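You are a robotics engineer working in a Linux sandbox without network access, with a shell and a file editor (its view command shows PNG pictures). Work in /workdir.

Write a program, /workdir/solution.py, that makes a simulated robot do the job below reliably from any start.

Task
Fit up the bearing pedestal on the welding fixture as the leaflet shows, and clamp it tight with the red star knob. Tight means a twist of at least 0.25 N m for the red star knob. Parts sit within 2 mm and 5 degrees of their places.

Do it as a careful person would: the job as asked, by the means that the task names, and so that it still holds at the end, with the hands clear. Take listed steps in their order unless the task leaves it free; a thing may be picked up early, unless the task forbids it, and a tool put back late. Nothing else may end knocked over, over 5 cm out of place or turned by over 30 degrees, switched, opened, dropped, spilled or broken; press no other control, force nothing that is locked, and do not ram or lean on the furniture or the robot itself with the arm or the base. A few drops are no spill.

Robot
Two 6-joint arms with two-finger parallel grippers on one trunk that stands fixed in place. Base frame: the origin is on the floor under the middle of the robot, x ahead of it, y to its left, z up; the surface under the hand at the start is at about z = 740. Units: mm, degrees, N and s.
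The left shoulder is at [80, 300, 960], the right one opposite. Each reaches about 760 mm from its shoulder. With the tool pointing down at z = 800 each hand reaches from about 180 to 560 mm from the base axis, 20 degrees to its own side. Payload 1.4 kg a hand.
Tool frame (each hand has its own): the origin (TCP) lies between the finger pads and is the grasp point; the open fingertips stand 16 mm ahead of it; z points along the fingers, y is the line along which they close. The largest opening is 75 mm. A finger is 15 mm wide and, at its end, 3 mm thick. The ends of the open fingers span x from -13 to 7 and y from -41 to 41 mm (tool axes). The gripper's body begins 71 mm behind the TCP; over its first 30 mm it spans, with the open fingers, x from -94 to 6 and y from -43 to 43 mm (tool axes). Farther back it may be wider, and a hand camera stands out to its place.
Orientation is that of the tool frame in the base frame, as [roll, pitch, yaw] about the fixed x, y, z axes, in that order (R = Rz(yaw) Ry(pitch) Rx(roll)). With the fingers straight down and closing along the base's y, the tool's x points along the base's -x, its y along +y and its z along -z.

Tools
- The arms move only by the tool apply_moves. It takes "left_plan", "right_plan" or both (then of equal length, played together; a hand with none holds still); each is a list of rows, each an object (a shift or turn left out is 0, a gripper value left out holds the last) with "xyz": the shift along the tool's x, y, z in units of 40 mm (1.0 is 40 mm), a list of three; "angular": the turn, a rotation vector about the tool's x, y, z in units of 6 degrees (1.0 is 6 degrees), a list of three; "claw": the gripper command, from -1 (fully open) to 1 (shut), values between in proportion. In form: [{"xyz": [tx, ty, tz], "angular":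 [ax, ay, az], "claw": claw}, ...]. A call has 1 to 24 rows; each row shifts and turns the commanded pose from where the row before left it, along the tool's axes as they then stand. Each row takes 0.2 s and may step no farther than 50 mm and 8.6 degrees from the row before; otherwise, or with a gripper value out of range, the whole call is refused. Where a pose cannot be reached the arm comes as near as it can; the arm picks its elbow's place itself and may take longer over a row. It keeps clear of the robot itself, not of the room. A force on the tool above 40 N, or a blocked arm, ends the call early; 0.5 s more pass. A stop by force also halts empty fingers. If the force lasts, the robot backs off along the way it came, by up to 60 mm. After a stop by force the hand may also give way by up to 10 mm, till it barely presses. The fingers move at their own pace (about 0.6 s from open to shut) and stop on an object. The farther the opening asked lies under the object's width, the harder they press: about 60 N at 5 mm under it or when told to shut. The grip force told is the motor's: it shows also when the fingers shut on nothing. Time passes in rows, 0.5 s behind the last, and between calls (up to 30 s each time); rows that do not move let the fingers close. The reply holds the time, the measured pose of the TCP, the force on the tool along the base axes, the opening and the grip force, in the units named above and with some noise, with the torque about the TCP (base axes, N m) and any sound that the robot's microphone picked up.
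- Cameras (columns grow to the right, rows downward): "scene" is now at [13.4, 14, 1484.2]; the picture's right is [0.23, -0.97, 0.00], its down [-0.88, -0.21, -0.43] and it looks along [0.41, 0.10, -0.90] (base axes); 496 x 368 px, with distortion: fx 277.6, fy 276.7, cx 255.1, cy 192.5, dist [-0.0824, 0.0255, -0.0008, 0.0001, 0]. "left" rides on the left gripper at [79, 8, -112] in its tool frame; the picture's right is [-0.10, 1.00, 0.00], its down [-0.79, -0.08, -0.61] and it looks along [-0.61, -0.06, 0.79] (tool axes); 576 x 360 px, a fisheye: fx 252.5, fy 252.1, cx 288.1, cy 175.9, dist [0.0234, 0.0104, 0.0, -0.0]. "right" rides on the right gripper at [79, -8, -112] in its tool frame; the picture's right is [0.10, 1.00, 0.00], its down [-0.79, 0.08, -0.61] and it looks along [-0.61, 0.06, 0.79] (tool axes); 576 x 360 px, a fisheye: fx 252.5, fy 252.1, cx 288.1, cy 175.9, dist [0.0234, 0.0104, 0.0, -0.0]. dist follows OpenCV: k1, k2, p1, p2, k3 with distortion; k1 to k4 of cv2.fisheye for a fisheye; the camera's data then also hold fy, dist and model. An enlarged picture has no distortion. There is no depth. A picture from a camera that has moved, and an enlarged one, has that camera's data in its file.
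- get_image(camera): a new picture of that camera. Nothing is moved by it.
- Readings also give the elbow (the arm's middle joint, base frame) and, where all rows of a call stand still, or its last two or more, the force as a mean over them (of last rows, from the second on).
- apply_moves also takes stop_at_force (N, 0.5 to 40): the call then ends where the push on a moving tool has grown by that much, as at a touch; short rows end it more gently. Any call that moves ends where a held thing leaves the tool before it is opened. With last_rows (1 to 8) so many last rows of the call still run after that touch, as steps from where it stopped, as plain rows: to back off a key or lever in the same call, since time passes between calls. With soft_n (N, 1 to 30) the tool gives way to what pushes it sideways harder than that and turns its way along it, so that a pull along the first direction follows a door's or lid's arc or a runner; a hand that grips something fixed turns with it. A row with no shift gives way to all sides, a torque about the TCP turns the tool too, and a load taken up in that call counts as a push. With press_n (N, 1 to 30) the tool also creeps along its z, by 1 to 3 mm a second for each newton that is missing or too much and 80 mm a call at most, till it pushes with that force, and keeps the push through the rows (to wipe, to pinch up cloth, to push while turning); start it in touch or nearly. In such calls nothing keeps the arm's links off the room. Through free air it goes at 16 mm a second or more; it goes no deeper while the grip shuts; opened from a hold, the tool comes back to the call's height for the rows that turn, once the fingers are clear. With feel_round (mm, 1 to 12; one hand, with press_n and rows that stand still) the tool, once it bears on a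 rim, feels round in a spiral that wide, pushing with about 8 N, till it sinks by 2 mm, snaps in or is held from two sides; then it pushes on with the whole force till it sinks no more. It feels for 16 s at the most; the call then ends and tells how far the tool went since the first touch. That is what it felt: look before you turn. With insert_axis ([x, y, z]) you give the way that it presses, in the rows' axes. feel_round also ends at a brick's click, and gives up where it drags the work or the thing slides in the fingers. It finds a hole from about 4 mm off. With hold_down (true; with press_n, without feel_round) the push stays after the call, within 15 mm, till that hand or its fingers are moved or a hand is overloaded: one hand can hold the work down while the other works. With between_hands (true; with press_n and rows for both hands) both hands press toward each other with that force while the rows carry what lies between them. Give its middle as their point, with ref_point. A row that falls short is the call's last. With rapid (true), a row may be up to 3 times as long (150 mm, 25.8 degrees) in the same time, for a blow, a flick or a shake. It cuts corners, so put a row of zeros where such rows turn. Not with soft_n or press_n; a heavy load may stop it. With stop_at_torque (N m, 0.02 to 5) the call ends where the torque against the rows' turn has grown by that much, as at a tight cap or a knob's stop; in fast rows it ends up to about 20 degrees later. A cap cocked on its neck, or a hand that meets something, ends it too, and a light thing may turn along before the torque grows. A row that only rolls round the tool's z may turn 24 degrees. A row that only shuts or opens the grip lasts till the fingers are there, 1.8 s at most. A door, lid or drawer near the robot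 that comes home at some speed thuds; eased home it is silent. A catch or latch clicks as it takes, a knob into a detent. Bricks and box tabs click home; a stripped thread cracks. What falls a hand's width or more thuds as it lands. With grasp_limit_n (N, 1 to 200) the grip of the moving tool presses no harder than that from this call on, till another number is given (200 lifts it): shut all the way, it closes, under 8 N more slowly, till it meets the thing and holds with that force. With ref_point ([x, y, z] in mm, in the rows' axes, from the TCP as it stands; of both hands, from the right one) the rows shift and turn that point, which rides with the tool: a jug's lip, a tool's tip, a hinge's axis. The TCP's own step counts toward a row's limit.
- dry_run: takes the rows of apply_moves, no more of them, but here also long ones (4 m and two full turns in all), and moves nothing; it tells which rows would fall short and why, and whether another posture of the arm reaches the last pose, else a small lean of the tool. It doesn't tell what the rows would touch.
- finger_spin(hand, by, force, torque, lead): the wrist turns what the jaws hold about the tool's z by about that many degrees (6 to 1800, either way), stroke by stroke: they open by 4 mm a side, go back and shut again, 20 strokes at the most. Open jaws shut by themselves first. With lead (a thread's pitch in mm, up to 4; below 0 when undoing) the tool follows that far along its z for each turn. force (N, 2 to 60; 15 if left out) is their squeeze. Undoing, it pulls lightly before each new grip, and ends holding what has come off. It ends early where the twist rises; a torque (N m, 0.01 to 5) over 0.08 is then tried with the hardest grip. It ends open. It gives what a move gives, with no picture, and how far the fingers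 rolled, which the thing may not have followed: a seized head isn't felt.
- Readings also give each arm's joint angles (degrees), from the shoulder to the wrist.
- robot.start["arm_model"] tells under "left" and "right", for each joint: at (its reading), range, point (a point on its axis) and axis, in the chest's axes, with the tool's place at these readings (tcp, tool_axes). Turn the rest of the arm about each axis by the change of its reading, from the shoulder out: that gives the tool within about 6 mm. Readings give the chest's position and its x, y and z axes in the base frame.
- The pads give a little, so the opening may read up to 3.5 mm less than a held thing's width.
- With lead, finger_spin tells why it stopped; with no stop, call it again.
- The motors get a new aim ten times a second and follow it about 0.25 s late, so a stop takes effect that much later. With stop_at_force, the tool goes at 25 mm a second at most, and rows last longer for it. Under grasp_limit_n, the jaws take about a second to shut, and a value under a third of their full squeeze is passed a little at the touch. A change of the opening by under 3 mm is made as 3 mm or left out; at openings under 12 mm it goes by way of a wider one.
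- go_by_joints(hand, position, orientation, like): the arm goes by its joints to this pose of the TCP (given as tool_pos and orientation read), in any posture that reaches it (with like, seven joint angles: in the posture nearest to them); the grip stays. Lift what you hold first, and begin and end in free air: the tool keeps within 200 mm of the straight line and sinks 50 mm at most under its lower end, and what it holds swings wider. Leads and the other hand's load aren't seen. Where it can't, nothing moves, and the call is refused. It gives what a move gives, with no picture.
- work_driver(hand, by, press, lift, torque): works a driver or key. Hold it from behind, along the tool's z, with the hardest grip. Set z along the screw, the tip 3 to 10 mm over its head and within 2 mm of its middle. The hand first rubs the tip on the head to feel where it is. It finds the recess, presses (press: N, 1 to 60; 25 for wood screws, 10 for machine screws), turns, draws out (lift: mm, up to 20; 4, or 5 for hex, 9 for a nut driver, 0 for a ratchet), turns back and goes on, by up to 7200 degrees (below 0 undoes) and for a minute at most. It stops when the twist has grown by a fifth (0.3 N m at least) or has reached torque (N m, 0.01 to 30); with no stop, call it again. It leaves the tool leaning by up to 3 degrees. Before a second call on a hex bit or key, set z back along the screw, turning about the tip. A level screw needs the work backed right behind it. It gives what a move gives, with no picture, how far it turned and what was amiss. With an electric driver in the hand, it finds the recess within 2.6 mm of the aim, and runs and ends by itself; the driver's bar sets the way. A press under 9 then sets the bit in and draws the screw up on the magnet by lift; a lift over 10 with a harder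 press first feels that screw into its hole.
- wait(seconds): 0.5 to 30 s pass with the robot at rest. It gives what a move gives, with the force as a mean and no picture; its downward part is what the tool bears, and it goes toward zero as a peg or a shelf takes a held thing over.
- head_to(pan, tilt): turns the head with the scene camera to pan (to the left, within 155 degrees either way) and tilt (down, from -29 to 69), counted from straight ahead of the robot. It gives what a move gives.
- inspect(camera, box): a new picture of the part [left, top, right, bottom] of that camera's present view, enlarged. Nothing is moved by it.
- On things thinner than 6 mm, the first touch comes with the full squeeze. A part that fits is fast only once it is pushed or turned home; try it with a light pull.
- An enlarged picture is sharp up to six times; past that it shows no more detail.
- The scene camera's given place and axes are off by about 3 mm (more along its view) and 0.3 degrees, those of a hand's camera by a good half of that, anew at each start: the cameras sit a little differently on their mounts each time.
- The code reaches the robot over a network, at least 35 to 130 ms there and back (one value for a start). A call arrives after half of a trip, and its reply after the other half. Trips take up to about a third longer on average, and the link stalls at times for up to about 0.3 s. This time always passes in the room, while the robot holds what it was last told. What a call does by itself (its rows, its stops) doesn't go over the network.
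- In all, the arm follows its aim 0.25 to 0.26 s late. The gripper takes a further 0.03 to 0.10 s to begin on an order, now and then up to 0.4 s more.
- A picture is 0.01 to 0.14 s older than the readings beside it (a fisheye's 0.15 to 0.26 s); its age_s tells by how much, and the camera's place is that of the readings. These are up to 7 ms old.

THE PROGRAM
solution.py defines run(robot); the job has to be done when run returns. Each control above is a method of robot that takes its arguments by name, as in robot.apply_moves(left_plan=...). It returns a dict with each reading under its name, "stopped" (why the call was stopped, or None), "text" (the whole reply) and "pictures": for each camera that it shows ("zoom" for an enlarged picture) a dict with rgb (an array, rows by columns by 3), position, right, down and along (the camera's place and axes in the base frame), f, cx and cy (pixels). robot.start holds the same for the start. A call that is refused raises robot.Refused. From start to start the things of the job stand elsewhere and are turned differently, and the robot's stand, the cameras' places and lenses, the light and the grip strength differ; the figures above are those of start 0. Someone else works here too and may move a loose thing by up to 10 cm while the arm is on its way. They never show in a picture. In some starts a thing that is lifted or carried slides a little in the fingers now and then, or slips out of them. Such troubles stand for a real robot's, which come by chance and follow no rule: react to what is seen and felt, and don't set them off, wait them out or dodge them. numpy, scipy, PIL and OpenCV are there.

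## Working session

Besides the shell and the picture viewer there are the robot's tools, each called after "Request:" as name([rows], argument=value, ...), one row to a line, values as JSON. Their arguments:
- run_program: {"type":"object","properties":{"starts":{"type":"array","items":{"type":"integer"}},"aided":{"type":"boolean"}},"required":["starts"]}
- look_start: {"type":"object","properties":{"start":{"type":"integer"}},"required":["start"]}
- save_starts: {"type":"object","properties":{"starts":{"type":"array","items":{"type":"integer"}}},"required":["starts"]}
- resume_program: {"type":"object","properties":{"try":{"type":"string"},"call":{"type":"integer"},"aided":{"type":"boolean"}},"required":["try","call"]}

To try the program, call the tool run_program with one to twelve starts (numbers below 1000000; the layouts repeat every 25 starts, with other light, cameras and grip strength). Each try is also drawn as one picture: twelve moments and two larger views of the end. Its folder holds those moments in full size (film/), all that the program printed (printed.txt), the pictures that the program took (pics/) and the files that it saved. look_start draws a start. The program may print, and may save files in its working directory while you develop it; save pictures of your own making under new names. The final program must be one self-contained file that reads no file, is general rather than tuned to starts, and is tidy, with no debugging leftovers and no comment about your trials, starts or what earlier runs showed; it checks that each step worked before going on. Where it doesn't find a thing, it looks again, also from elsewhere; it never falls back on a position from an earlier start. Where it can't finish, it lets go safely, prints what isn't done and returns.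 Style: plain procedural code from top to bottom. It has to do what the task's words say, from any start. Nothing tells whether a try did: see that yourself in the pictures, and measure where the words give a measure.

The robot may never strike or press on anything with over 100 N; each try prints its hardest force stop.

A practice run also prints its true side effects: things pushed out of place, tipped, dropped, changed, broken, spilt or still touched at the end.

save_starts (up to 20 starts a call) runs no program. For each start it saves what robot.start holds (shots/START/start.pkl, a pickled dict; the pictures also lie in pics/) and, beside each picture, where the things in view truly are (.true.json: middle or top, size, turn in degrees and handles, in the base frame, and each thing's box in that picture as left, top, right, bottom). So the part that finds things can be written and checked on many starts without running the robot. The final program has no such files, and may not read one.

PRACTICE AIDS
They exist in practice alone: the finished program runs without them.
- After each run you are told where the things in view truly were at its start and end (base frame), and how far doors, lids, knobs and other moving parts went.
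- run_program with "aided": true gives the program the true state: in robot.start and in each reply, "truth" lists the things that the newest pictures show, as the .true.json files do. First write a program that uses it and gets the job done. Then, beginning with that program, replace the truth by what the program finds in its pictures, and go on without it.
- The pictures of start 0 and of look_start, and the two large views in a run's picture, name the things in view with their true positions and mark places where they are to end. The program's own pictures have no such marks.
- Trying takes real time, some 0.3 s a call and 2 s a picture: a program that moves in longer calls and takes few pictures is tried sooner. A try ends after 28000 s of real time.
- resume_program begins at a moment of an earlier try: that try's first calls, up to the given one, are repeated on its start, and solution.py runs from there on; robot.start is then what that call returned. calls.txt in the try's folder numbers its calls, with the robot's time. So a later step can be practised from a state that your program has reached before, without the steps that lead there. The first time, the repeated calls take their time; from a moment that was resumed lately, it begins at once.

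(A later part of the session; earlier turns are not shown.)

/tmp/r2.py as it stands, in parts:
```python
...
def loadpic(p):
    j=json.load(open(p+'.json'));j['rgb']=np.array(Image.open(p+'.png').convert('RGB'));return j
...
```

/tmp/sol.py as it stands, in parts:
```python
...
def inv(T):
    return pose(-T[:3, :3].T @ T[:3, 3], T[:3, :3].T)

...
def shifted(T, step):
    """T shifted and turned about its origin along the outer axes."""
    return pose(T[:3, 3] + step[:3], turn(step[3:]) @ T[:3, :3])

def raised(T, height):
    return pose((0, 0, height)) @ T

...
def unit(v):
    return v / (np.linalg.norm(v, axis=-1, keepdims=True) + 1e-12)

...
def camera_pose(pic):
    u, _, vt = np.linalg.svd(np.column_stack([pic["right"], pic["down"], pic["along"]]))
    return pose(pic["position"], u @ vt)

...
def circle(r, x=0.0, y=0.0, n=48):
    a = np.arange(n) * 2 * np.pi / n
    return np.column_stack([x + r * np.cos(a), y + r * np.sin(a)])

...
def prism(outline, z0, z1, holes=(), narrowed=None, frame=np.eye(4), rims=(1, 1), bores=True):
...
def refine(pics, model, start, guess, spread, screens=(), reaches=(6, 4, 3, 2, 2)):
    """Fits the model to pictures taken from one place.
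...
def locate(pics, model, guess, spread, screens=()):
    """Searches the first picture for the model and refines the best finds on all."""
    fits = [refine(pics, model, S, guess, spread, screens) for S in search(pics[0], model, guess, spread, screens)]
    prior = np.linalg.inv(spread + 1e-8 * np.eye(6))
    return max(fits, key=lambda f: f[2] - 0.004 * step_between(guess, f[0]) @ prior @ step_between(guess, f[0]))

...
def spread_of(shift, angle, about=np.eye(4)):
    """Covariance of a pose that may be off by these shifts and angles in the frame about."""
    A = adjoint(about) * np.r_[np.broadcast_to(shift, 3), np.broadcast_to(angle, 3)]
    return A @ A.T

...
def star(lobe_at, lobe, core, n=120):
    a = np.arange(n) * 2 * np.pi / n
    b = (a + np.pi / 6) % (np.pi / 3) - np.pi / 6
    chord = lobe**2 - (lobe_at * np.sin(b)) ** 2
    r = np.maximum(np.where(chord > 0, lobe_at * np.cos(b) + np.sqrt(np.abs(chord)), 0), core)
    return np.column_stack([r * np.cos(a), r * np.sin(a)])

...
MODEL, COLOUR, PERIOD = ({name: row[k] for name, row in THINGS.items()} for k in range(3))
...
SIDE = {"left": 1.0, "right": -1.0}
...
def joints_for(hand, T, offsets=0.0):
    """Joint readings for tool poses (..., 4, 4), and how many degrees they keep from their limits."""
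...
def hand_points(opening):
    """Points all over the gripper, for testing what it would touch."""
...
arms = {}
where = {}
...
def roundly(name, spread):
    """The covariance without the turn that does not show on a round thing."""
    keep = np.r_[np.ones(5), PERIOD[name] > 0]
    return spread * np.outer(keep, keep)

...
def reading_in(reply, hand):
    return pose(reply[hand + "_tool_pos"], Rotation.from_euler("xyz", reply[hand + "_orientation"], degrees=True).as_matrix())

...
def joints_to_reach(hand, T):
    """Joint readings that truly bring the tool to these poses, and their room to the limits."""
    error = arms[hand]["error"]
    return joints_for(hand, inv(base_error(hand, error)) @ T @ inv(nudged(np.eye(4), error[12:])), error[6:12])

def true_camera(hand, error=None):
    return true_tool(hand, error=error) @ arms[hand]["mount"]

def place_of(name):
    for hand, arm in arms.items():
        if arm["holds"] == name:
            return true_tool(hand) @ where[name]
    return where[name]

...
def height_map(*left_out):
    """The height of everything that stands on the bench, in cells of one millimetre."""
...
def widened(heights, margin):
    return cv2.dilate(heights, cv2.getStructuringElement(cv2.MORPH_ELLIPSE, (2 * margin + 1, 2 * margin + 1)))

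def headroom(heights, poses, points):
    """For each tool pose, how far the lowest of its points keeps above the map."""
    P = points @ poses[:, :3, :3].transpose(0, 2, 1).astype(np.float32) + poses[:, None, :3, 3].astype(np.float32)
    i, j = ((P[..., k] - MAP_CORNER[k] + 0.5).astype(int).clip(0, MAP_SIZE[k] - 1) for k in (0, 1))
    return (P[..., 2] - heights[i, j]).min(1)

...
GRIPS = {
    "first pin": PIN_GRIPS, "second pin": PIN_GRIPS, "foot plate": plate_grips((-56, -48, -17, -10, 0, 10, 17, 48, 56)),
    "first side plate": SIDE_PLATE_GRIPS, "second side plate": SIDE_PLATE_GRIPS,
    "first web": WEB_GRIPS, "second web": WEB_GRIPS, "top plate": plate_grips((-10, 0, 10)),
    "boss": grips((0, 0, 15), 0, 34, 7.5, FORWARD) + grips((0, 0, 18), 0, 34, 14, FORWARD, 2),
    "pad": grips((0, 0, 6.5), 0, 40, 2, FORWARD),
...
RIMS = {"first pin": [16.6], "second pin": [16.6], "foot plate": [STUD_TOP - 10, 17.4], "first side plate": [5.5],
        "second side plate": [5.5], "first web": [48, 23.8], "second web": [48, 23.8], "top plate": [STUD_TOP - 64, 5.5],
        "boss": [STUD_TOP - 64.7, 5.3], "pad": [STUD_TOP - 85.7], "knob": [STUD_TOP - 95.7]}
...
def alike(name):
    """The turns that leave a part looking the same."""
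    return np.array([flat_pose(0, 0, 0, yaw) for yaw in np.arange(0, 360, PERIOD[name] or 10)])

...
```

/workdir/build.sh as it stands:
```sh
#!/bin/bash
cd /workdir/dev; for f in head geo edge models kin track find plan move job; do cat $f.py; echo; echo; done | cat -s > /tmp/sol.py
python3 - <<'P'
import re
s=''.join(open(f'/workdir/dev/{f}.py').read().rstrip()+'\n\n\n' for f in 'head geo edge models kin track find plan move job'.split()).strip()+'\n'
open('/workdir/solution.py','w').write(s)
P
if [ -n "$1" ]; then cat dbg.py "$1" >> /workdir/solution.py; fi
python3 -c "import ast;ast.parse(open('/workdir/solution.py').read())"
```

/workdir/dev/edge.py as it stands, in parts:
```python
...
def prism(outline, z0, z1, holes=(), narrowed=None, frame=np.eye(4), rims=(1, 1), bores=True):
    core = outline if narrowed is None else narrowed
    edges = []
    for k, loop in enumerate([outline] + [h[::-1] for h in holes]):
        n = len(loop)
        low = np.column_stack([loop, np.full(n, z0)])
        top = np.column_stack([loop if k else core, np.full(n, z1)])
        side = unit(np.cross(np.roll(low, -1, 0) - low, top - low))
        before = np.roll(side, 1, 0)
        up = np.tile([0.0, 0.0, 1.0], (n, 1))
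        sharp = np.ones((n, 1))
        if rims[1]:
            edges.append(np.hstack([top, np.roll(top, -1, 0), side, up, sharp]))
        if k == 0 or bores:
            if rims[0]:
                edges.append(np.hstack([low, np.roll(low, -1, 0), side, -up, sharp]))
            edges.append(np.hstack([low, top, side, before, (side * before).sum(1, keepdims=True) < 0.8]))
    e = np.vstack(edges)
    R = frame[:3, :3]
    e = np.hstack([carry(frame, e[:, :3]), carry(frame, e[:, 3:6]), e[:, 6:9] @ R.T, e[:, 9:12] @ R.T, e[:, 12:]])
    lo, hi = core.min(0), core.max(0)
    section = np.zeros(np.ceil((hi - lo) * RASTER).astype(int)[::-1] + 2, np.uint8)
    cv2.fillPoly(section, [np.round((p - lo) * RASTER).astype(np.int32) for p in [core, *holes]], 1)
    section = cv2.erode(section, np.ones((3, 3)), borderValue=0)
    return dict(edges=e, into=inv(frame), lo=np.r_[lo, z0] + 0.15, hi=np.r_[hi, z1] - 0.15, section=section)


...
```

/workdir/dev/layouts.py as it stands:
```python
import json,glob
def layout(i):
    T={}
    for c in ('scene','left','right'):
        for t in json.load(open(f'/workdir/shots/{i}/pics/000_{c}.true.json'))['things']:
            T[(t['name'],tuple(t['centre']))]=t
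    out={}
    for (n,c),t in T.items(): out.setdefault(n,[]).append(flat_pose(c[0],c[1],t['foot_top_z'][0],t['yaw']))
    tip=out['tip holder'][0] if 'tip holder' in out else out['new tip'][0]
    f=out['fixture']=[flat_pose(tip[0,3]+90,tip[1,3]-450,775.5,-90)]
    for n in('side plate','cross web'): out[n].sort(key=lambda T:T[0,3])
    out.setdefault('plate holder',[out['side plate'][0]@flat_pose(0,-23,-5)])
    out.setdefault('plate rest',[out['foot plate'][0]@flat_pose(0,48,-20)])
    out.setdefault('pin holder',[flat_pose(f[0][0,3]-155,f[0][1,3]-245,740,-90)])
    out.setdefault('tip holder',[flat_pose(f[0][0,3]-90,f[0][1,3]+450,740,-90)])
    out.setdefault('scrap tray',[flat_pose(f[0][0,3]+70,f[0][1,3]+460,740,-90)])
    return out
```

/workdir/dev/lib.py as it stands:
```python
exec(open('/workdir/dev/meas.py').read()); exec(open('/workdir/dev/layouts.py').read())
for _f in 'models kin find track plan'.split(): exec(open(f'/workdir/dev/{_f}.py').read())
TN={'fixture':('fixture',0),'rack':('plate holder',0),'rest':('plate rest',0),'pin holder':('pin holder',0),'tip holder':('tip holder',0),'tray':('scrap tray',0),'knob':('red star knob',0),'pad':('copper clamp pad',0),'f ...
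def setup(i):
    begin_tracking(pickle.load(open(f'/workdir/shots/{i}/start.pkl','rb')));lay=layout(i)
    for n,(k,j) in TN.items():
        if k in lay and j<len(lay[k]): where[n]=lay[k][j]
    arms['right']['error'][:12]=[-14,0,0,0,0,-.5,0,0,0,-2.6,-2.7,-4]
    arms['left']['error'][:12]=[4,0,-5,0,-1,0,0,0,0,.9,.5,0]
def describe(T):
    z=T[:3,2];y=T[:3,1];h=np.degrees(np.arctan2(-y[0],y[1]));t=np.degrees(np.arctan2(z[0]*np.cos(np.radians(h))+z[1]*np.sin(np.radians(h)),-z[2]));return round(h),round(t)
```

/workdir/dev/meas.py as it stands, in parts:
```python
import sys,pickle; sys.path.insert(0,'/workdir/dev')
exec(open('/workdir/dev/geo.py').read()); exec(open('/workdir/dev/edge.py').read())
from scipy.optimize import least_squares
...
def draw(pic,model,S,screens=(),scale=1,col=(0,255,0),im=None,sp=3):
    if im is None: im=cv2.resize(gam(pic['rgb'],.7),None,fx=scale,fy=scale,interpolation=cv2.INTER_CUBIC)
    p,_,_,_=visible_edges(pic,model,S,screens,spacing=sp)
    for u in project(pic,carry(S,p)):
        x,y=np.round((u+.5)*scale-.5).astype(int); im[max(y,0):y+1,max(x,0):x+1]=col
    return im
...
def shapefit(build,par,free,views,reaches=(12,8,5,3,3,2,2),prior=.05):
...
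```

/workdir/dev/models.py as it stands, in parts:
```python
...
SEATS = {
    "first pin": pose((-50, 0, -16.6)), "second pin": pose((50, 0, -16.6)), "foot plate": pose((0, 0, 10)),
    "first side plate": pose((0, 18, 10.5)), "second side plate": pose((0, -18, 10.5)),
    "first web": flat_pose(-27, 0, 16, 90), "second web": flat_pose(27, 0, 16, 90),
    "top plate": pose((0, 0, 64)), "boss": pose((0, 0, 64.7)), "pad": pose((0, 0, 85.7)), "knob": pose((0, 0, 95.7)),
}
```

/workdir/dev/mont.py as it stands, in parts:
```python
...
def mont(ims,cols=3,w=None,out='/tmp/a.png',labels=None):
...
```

```bash
cd /workdir; cat > /tmp/exp.py <<'E'
def run(robot):
    print('\n'.join(l for l in robot.start['text'].split('\n') if not l.startswith(('left','chest'))))
    for k in range(3):
        r=robot.wait(seconds=0.5); print(r['right_tool_pos'],r['right_ft_force'],r['right_joint angles'])
E
./build.sh /tmp/exp.py
```

```text
(no output)
```

Request:
resume_program(try="019_start0", call=335)

```text
start 0: the program ran to its end; ended at 588 s after 3 calls; force stops 0; side effects: wf web1 is still touched; picture: runs/022_start0/film.png
truly, at the start (base frame, mm): locating pin middle [285.0, 225.0, 762.0], turned -144.0 degrees; locating pin middle [634.0, -228.0, 762.0], turned 142.0 degrees; foot plate middle [440.0, 299.0, 763.0], turned -116.0 degrees; top plate middle [526.0, 257.0, 763.0], turned -116.0 degrees; side plate middle [489.0, -224.0, 774.0], turned -86.0 degrees; cross web middle [397.0, -230.0, 769.0], turned -86.0 degrees; side plate middle [535.0, -221.0, 774.0], turned -86.0 degrees; cross web middle [443.0, -227.0, 769.0], turned -86.0 degrees; turned boss middle [304.0, 439.0, 751.0], turned -27.0 degrees; copper clamp pad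 middle [323.0, 367.0, 745.0], turned 9.0 degrees; red star knob middle [323.0, -31.0, 753.0], turned -131.0 degrees; plate rest middle [483.0, 278.0, 750.0], turned -116.0 degrees; plate holder middle [466.0, -225.0, 749.0], turned -86.0 degrees; pin holder middle [315.0, -205.0, 751.0], turned -90.0 degrees; new tip middle [380.0, 490.0, 767.0], turned -90.0 degrees; tip holder middle [380.0, 490.0, 747.0], turned -90.0 degrees
truly, at the end (base frame, mm): locating pin middle [470.0, -10.0, 781.0], turned -123.0 degrees; locating pin middle [470.0, 90.0, 781.0], turned 93.0 degrees; foot plate middle [470.0, 41.0, 789.0], turned 90.0 degrees; top plate middle [526.0, 257.0, 763.0], turned -116.0 degrees; side plate middle [452.0, 41.0, 816.0], turned -90.0 degrees; cross web middle [397.0, -230.0, 769.0], turned -86.0 degrees; side plate middle [488.0, 41.0, 816.0], turned -89.0 degrees; cross web middle [465.0, 70.0, 935.0], turned -179.0 degrees; turned boss middle [304.0, 439.0, 751.0], turned -27.0 degrees; copper clamp pad middle [323.0, 367.0, 745.0], turned 9.0 degrees; red star knob middle [323.0, -31.0, 753.0], turned -131.0 degrees; plate rest middle [483.0, 278.0, 750.0], turned -116.0 degrees; pedestal leaflet middle [730.0, 118.0, 873.0], turned -80.0 degrees; gas nozzle middle [380.0, 640.0, 856.0], turned -90.0 degrees; plate holder middle [466.0, -225.0, 749.0], turned -86.0 degrees; pin holder middle [315.0, -205.0, 751.0], turned -90.0 degrees
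t: 584.5
right_tool_pos: [465.3, 64.4, 961.6]
right_orientation: [-178.5, 33.6, 179.1]
right_ft_force: [-3.1, -4.5, -1.0]
right_torque: [0.0, 0.1, 0.09]
right_opening: 5.5
right_gripper_force: 59.9
right_joint angles: [46.6, 59.9, 0.0, 20.5, 76.5, 115.2, 42.7]
right_elbow: [230.8, -120.2, 1092.0]
right joints allow a turn about the tool's z of: [70.0, 0.0]
head pan, tilt: [0.1, 58.0]
[466.7, 65.3, 963.7] [-0.3, -0.7, 1.1] [46.6, 60.1, 0.0, 19.8, 76.6, 115.4, 43.2]
[466.7, 65.3, 963.5] [-0.4, -0.9, 0.6] [46.6, 60.1, 0.0, 19.8, 76.6, 115.4, 43.2]
[466.7, 65.2, 963.4] [-0.7, -0.3, 1.0] [46.6, 60.1, 0.0, 19.8, 76.6, 115.4, 43.2]
```

```bash
cd /workdir; sed -n '17,42p' dev/meas.py; ls runs/020_start0/pics | grep zoom.png | tr '\n' ' '; ls runs/019_start0/pics | grep zoom.png | tail -22 | tr '\n' ' '; cat dev/mont.py
```

```text
    # views: list of [pic,S]
    par=dict(par)
    for reach in reaches:
        model=build(par);obs=[]
        for pic,S in views:
            p,a,ids,t=visible_edges(pic,model,S,spacing=3)
            uv,n=across(pic,S,p,a);o,w=nearest_edges(pic,uv,n,reach)
            k=w>0;obs.append((ids[k],t[k],(uv+o[:,None]*n)[k],n[k],w[k]))
        x0=np.array([par[k] for k in free]);cache={}
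        def f(x):
            key=tuple(x[:len(free)])
            if key not in cache: cache[key]=np.vstack([s['edges'] for s in build({**par,**dict(zip(free,x))})])
            e=cache[key];out=[prior*(x[:len(free)]-x0)]
            for j,((pic,S),(ids,t,m,n,w)) in enumerate(zip(views,obs)):
                P=e[ids,:3]+t[:,None]*(e[ids,3:6]-e[ids,:3])
                out.append(w*((project(pic,carry(nudged(S,x[len(free)+6*j:][:6]),P))-m)*n).sum(1))
            return np.concatenate(out)
        r=least_squares(f,np.r_[x0,np.zeros(6*len(views))],loss='cauchy',f_scale=reach/5,max_nfev=8)
        par.update(zip(free,r.x))
        for j,v in enumerate(views): v[1]=nudged(v[1],r.x[len(free)+6*j:][:6])
    print({k:round(float(par[k]),2) for k in free},'med',np.median(np.abs(r.fun)))
    return par
import json
def loadpic(f):
    p=json.load(open(f+'.json'));p={k:(np.array(v) if isinstance(v,list) else v) for k,v in p.items()};p['rgb']=cv2.imread(f+'.png')[:,:,::-1].copy();return p
UPRIGHT=pose(R=turn((90,0,0)))
624_zoom.png 628_zoom.png 631_zoom.png 637_zoom.png 641_zoom.png 646_zoom.png 653_zoom.png 664_zoom.png 474_zoom.png 481_zoom.png 484_zoom.png 494_zoom.png 498_zoom.png 501_zoom.png 507_zoom.png 519_zoom.png 532_zoom.png 538_zoom.png 541_zoom.png 547_zoom.png 550_zoom.png 555_zoom.png 583_zoom.png 591_zoom.png 596_zoom.png 599_zoom.png 605_zoom.png 608_zoom.png 614_zoom.png 622_zoom.png import sys,pickle,cv2,numpy as np
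def mont(ims,cols=3,w=None,out='/tmp/a.png',labels=None):
    w=w or max(i.shape[1] for i in ims)
    ims=[cv2.resize(i,(w,int(round(i.shape[0]*w/i.shape[1]))),interpolation=cv2.INTER_AREA if w<i.shape[1] else cv2.INTER_CUBIC) for i in ims]
    h=max(i.shape[0] for i in ims)
    rows=-(-len(ims)//cols)
    M=np.zeros((rows*h,cols*w,3),np.uint8)
    for k,i in enumerate(ims):
        i=i.copy()
        cv2.putText(i,str(labels[k] if labels else k),(3,14),0,.45,(255,255,0),1)
        M[k//cols*h:k//cols*h+i.shape[0],k%cols*w:k%cols*w+w]=i
    cv2.imwrite(out,M[:,:,::-1])
def gam(i,g=.6): return (255*(i/255.)**g).astype(np.uint8)
if __name__=='__main__':
    L=pickle.load(open(sys.argv[1],'rb'))
    idx=[int(a) for a in sys.argv[2].split(',')]
    mont([gam(L[i]['pic']['rgb'],.75) for i in idx],int(sys.argv[3]) if len(sys.argv)>3 else 3,out=sys.argv[4] if len(sys.argv)>4 else '/tmp/a.png',labels=idx)
```

```bash
cd /workdir; cat > /tmp/sf.py <<'E'
exec(open('/workdir/dev/lib.py').read())
st=pickle.load(open('shots/0/start.pkl','rb'));h='left';m0=inv(reading_in(st,h))@camera_pose(st['pictures'][h])
def view(run,n,cp,name,sp=2):
    a,w,d,_,_=pickle.load(open(f'runs/{cp}.pkl','rb'));arms.update(a);where.update(w)
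    pic=loadpic(f'runs/{run}_start0/pics/{n}_zoom');arm=arms[h];arm.update(joints=joints_for(h,camera_pose(pic)@inv(m0))[0],slack=0)
    S,_,sh=locate([pic],MODEL[name],inv(true_camera(h))@place_of(name),roundly(name,spread_of(sp,2)));print(n,round(sh,2),end='; ')
    return [pic,S]
ims=[]
def show(b,par,V):
    for pic,S in V:
        S,_,sh=refine([pic],b(par),S,S,spread_of(.3,.3));print(round(sh,2),end=' ');ims.append(draw(pic,b(par),S)[::-1,::-1])
    print()
def smooth(s):
    s['edges'][(np.abs(s['edges'][:,2]-s['edges'][:,5])>1e-6),12]=0;return s
V=[view('020',n,'019_start0/cp_pad','knob') for n in (624,628)]+[view('020',n,'020_start0/cp_knob','knob') for n in (631,637)]
def kb(p):
    o=star(16.1,p['l'],p['core']);return [prism(circle(p['hub']),0,p['z1'],rims=(1,0)),smooth(prism(o,p['z1'],p['z2'])),
      smooth(prism(o,p['z2'],26,[circle(p['hole'])],narrowed=star(16.1,p['l']-p['c'],p['core']-p['c']),rims=(0,1),bores=False)),prism(circle(p['in']),p['z2']-1,p['z2'],rims=(0,1))][:3]
par=shapefit(kb,dict(l=7.1,core=16.3,hub=11.1,z1=13.3,z2=24.5,c=1.5,hole=7,**{'in':5.4}),['l','core','hub','z1','z2','c','hole'],V,(8,5,3,3,2,2));show(kb,par,V[1:3])
V=[view('019',n,'019_start0/cp_top_plate','boss') for n in (538,541)]+[view('019',591,'019_start0/cp_boss','boss')]
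def bb(p): return [prism(circle(p['s']),0,p['z1'],rims=(1,0)),prism(circle(17),p['z1'],p['z2']),prism(circle(17),p['z2'],p['z3'],[circle(p['hole'])],narrowed=circle(17-p['c']),rims=(0,1),bores=False)]
par=shapefit(bb,dict(s=10,z1=5.3,z2=20.4,z3=21.2,c=.8,hole=5.6),['z2','z3','c','hole'],V,(5,3,3,2,2));show(bb,par,V[1:])
V=[view('019',n,'019_start0/cp_boss','pad') for n in (596,599)]+[view('019',622,'019_start0/cp_pad','pad')]
def pb(p): return [prism(circle(20),p['z1'],p['z2']),prism(circle(20),p['z2'],p['z3'],[circle(p['hole'])],narrowed=circle(20-p['c']),rims=(0,1),bores=False)]
par=shapefit(pb,dict(z1=0,z2=9.2,z3=10,c=.8,hole=6),['z2','z3','c','hole'],V,(5,3,3,2,2));show(pb,par,V[1:])
mont(ims,3,w=440)
E
python3 /tmp/sf.py
```

```text
624 0.0; 628 0.71; 631 0.1; 637 0.55; Traceback (most recent call last):
  File "/tmp/sf.py", line 19, in <module>
    par=shapefit(kb,dict(l=7.1,core=16.3,hub=11.1,z1=13.3,z2=24.5,c=1.5,hole=7,**{'in':5.4}),['l','core','hub','z1','z2','c','hole'],V,(8,5,3,3,2,2));show(kb,par,V[1:3])
  File "<string>", line 23, in shapefit
  File "<string>", line 137, in nearest_edges
  File "<string>", line 131, in edge_profile
cv2.error: OpenCV(4.12.0) /io/opencv/modules/imgproc/src/imgwarp.cpp:1703: error: (-215:Assertion failed) !_map1.empty() in function 'remap'
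```

View /tmp/a.png

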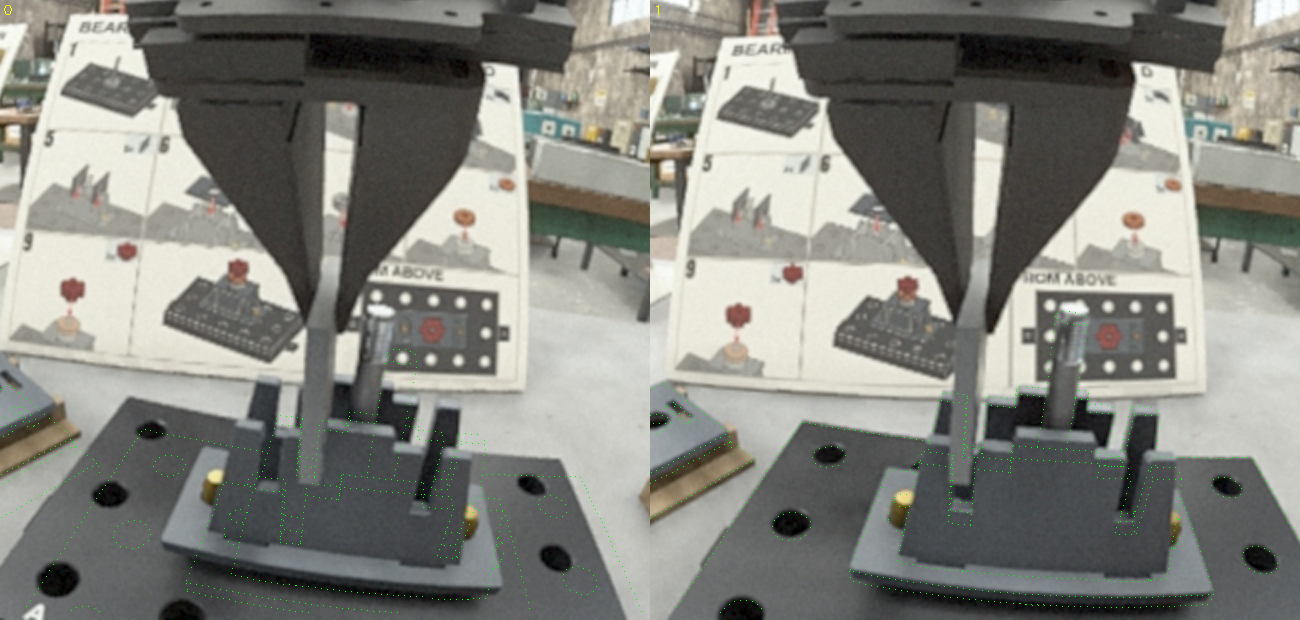

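```bash
cd /workdir; sed -i 's/(624,628)/(628,631)/; s/(631,637)\]/(637,646)]/' /tmp/sf.py; python3 /tmp/sf.py
```

```text
628 0.71; 631 0.66; 637 0.55; 646 0.5; {'l': 7.18, 'core': 16.3, 'hub': 10.98, 'z1': 13.29, 'z2': 24.45, 'c': 1.52, 'hole': 6.94} med 0.1727391752877049
0.86 0.85 
538 0.8; 541 0.63; 591 0.66; {'z2': 20.15, 'z3': 20.76, 'c': 0.62, 'hole': 5.56} med 0.12867995049683717
0.86 0.78 
596 0.64; 599 0.59; 622 0.72; {'z2': 9.27, 'z3': 9.91, 'c': 0.59, 'hole': 6.17} med 0.18196777905352132
0.92 0.58 
```

View /tmp/a.png

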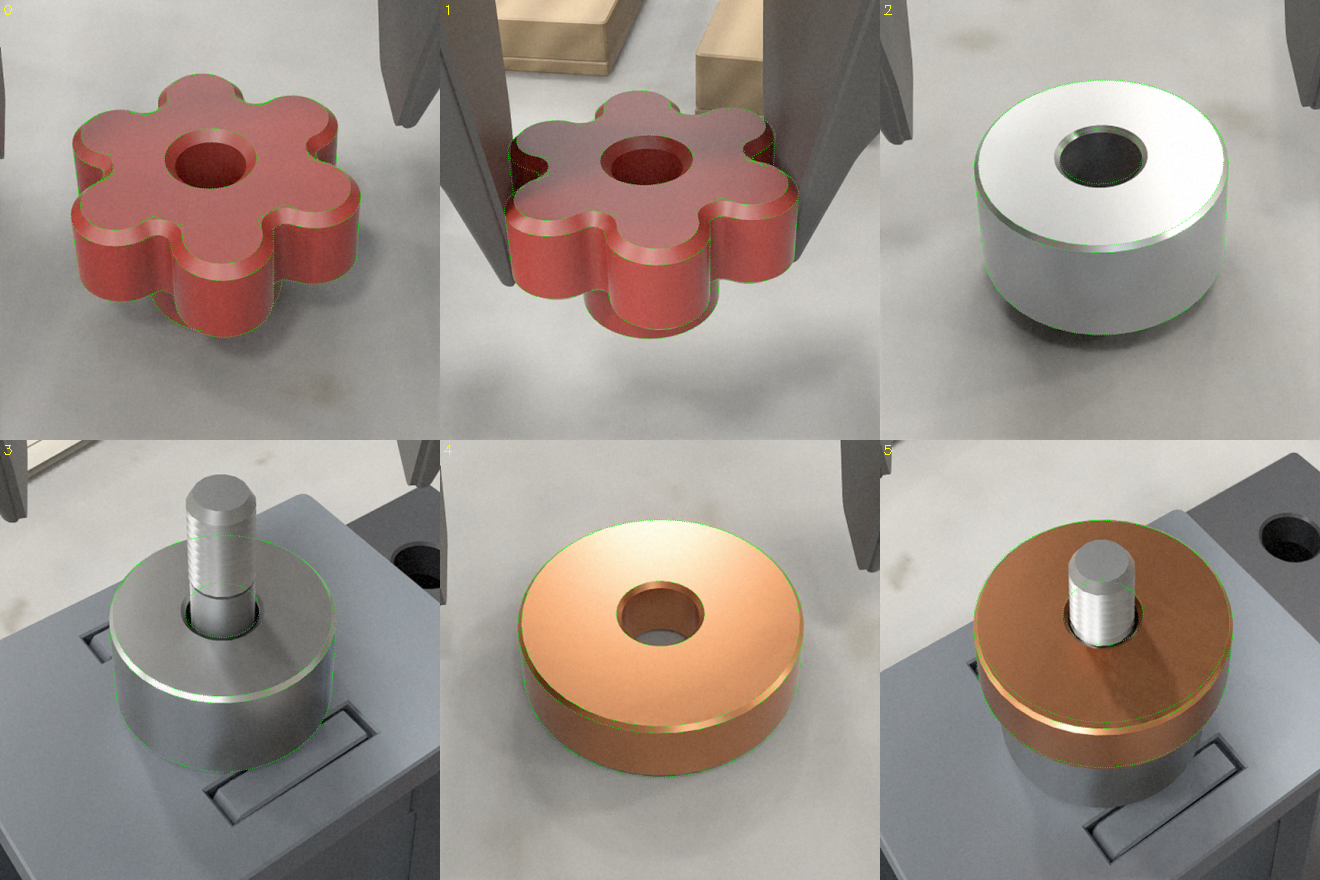

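```bash
cd /workdir; python3 - <<'E'
s=open('dev/models.py').read()
a=s.index('BOSS ='); b=s.index('RACK =')
s=s[:a]+'''BOSS = [prism(circle(10), 0, 5.3, rims=(1, 0)), prism(circle(17), 5.3, 20.2),
        prism(circle(17), 20.2, 20.8, [circle(6.2)], circle(16.4), rims=(0, 1), bores=False)]
PAD = [prism(circle(20), 0, 9.3), prism(circle(20), 9.3, 9.9, [circle(6.2)], circle(19.4), rims=(0, 1), bores=False)]
KNOB = [prism(circle(11), 0, 13.3, rims=(1, 0)), prism(star(16.1, 7.2, 16.3), 13.3, 24.5),
        prism(star(16.1, 7.2, 16.3), 24.5, 26, [circle(6.95)], star(16.1, 5.7, 14.8), rims=(0, 1), bores=False)]
'''+s[b:]
open('dev/models.py','w').write(s)
s=open('dev/edge.py').read()
s=s.replace("keepdims=True) < 0.8","keepdims=True) < 0.3")
open('dev/edge.py','w').write(s)
E
cat > /tmp/ln.py <<'E'
exec(open('/workdir/dev/lib.py').read())
def need(hand,T,room=3):
    p=T[:3,3]-(60,300*SIDE[hand],0);ax=unit(np.array([p[1],-p[0],0]))
    for a in range(0,40):
        if joints_to_reach(hand,shifted(T,np.r_[0,0,0,ax*a]))[1]>room: return a
    return 99
for i in range(20):
    setup(i);out=f"{i} {where['fixture'][:2,3]} "
    for n in('foot plate','top plate'):
        seat=where['fixture']@SEATS[n];H=widened(height_map(n),1);best=(999,)
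        for hand in SIDE:
            for g in GRIPS[n]:
                if abs(g['tool'][2,1])>.01 or g['tips']>0: continue
                for t in alike(n):
                    T=seat@t@g['tool']
                    if joints_to_reach(hand,T)[1]<-40 or headroom(H,T[None],hand_points(72))[0]<0: continue
                    a,b=need(hand,T),need(hand,raised(T,RIMS[n][0]+12));best=min(best,(2*a+b,a,b,hand,describe(g['tool'])[1],round(g['tool'][0,3])))
        out+=str(best[1:])
    print(out)
E
python3 /tmp/ln.py
```

```text
0 [470.  40.] (0, 0, 'left', -30, -9)(0, 0, 'left', -30, -19)
1 [470. -10.] (0, 0, 'left', -30, 39)(0, 0, 'left', 15, -14)
2 [520. -10.] (0, 0, 'left', -30, 8)(0, 0, 'left', 35, -15)
3 [470. -10.] (0, 0, 'left', -30, 39)(0, 0, 'left', 15, -14)
4 [470. -60.] (0, 0, 'left', 25, -60)(0, 0, 'left', 25, -14)
5 [ 470. -260.] (0, 0, 'right', -30, -9)(0, 0, 'right', -30, -19)
6 [570. -60.] (0, 2, 'left', 50, -61)(0, 3, 'right', 50, -15)
7 [520. -10.] (0, 0, 'left', -30, 8)(0, 0, 'left', 35, -15)
8 [520.  40.] (0, 0, 'left', -30, -9)(0, 0, 'left', -30, -19)
9 [ 520. -110.] (0, 0, 'left', 45, -61)(0, 0, 'left', 50, -15)
10 [520. -60.] (0, 0, 'left', 35, -61)(0, 0, 'left', 45, -15)
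11 [ 470. -110.] (0, 0, 'left', 30, -60)(0, 0, 'left', 35, -15)
12 [ 470. -260.] (0, 0, 'right', -30, -9)(0, 0, 'right', -30, -19)
13 [470.  40.] (0, 0, 'left', -30, -9)(0, 0, 'left', -30, -19)
14 [470. -10.] (0, 0, 'left', -30, 39)(0, 0, 'left', 15, -14)
15 [520. -60.] (0, 0, 'left', 35, -61)(0, 0, 'left', 45, -15)
16 [470. -60.] (0, 0, 'left', 25, -60)(0, 0, 'left', 25, -14)
17 [ 520. -110.] (0, 0, 'left', 45, -61)(0, 0, 'left', 50, -15)
18 [ 470. -110.] (0, 0, 'left', 30, -60)(0, 0, 'left', 35, -15)
19 [ 470. -110.] (0, 0, 'left', 30, -60)(0, 0, 'left', 35, -15)
```

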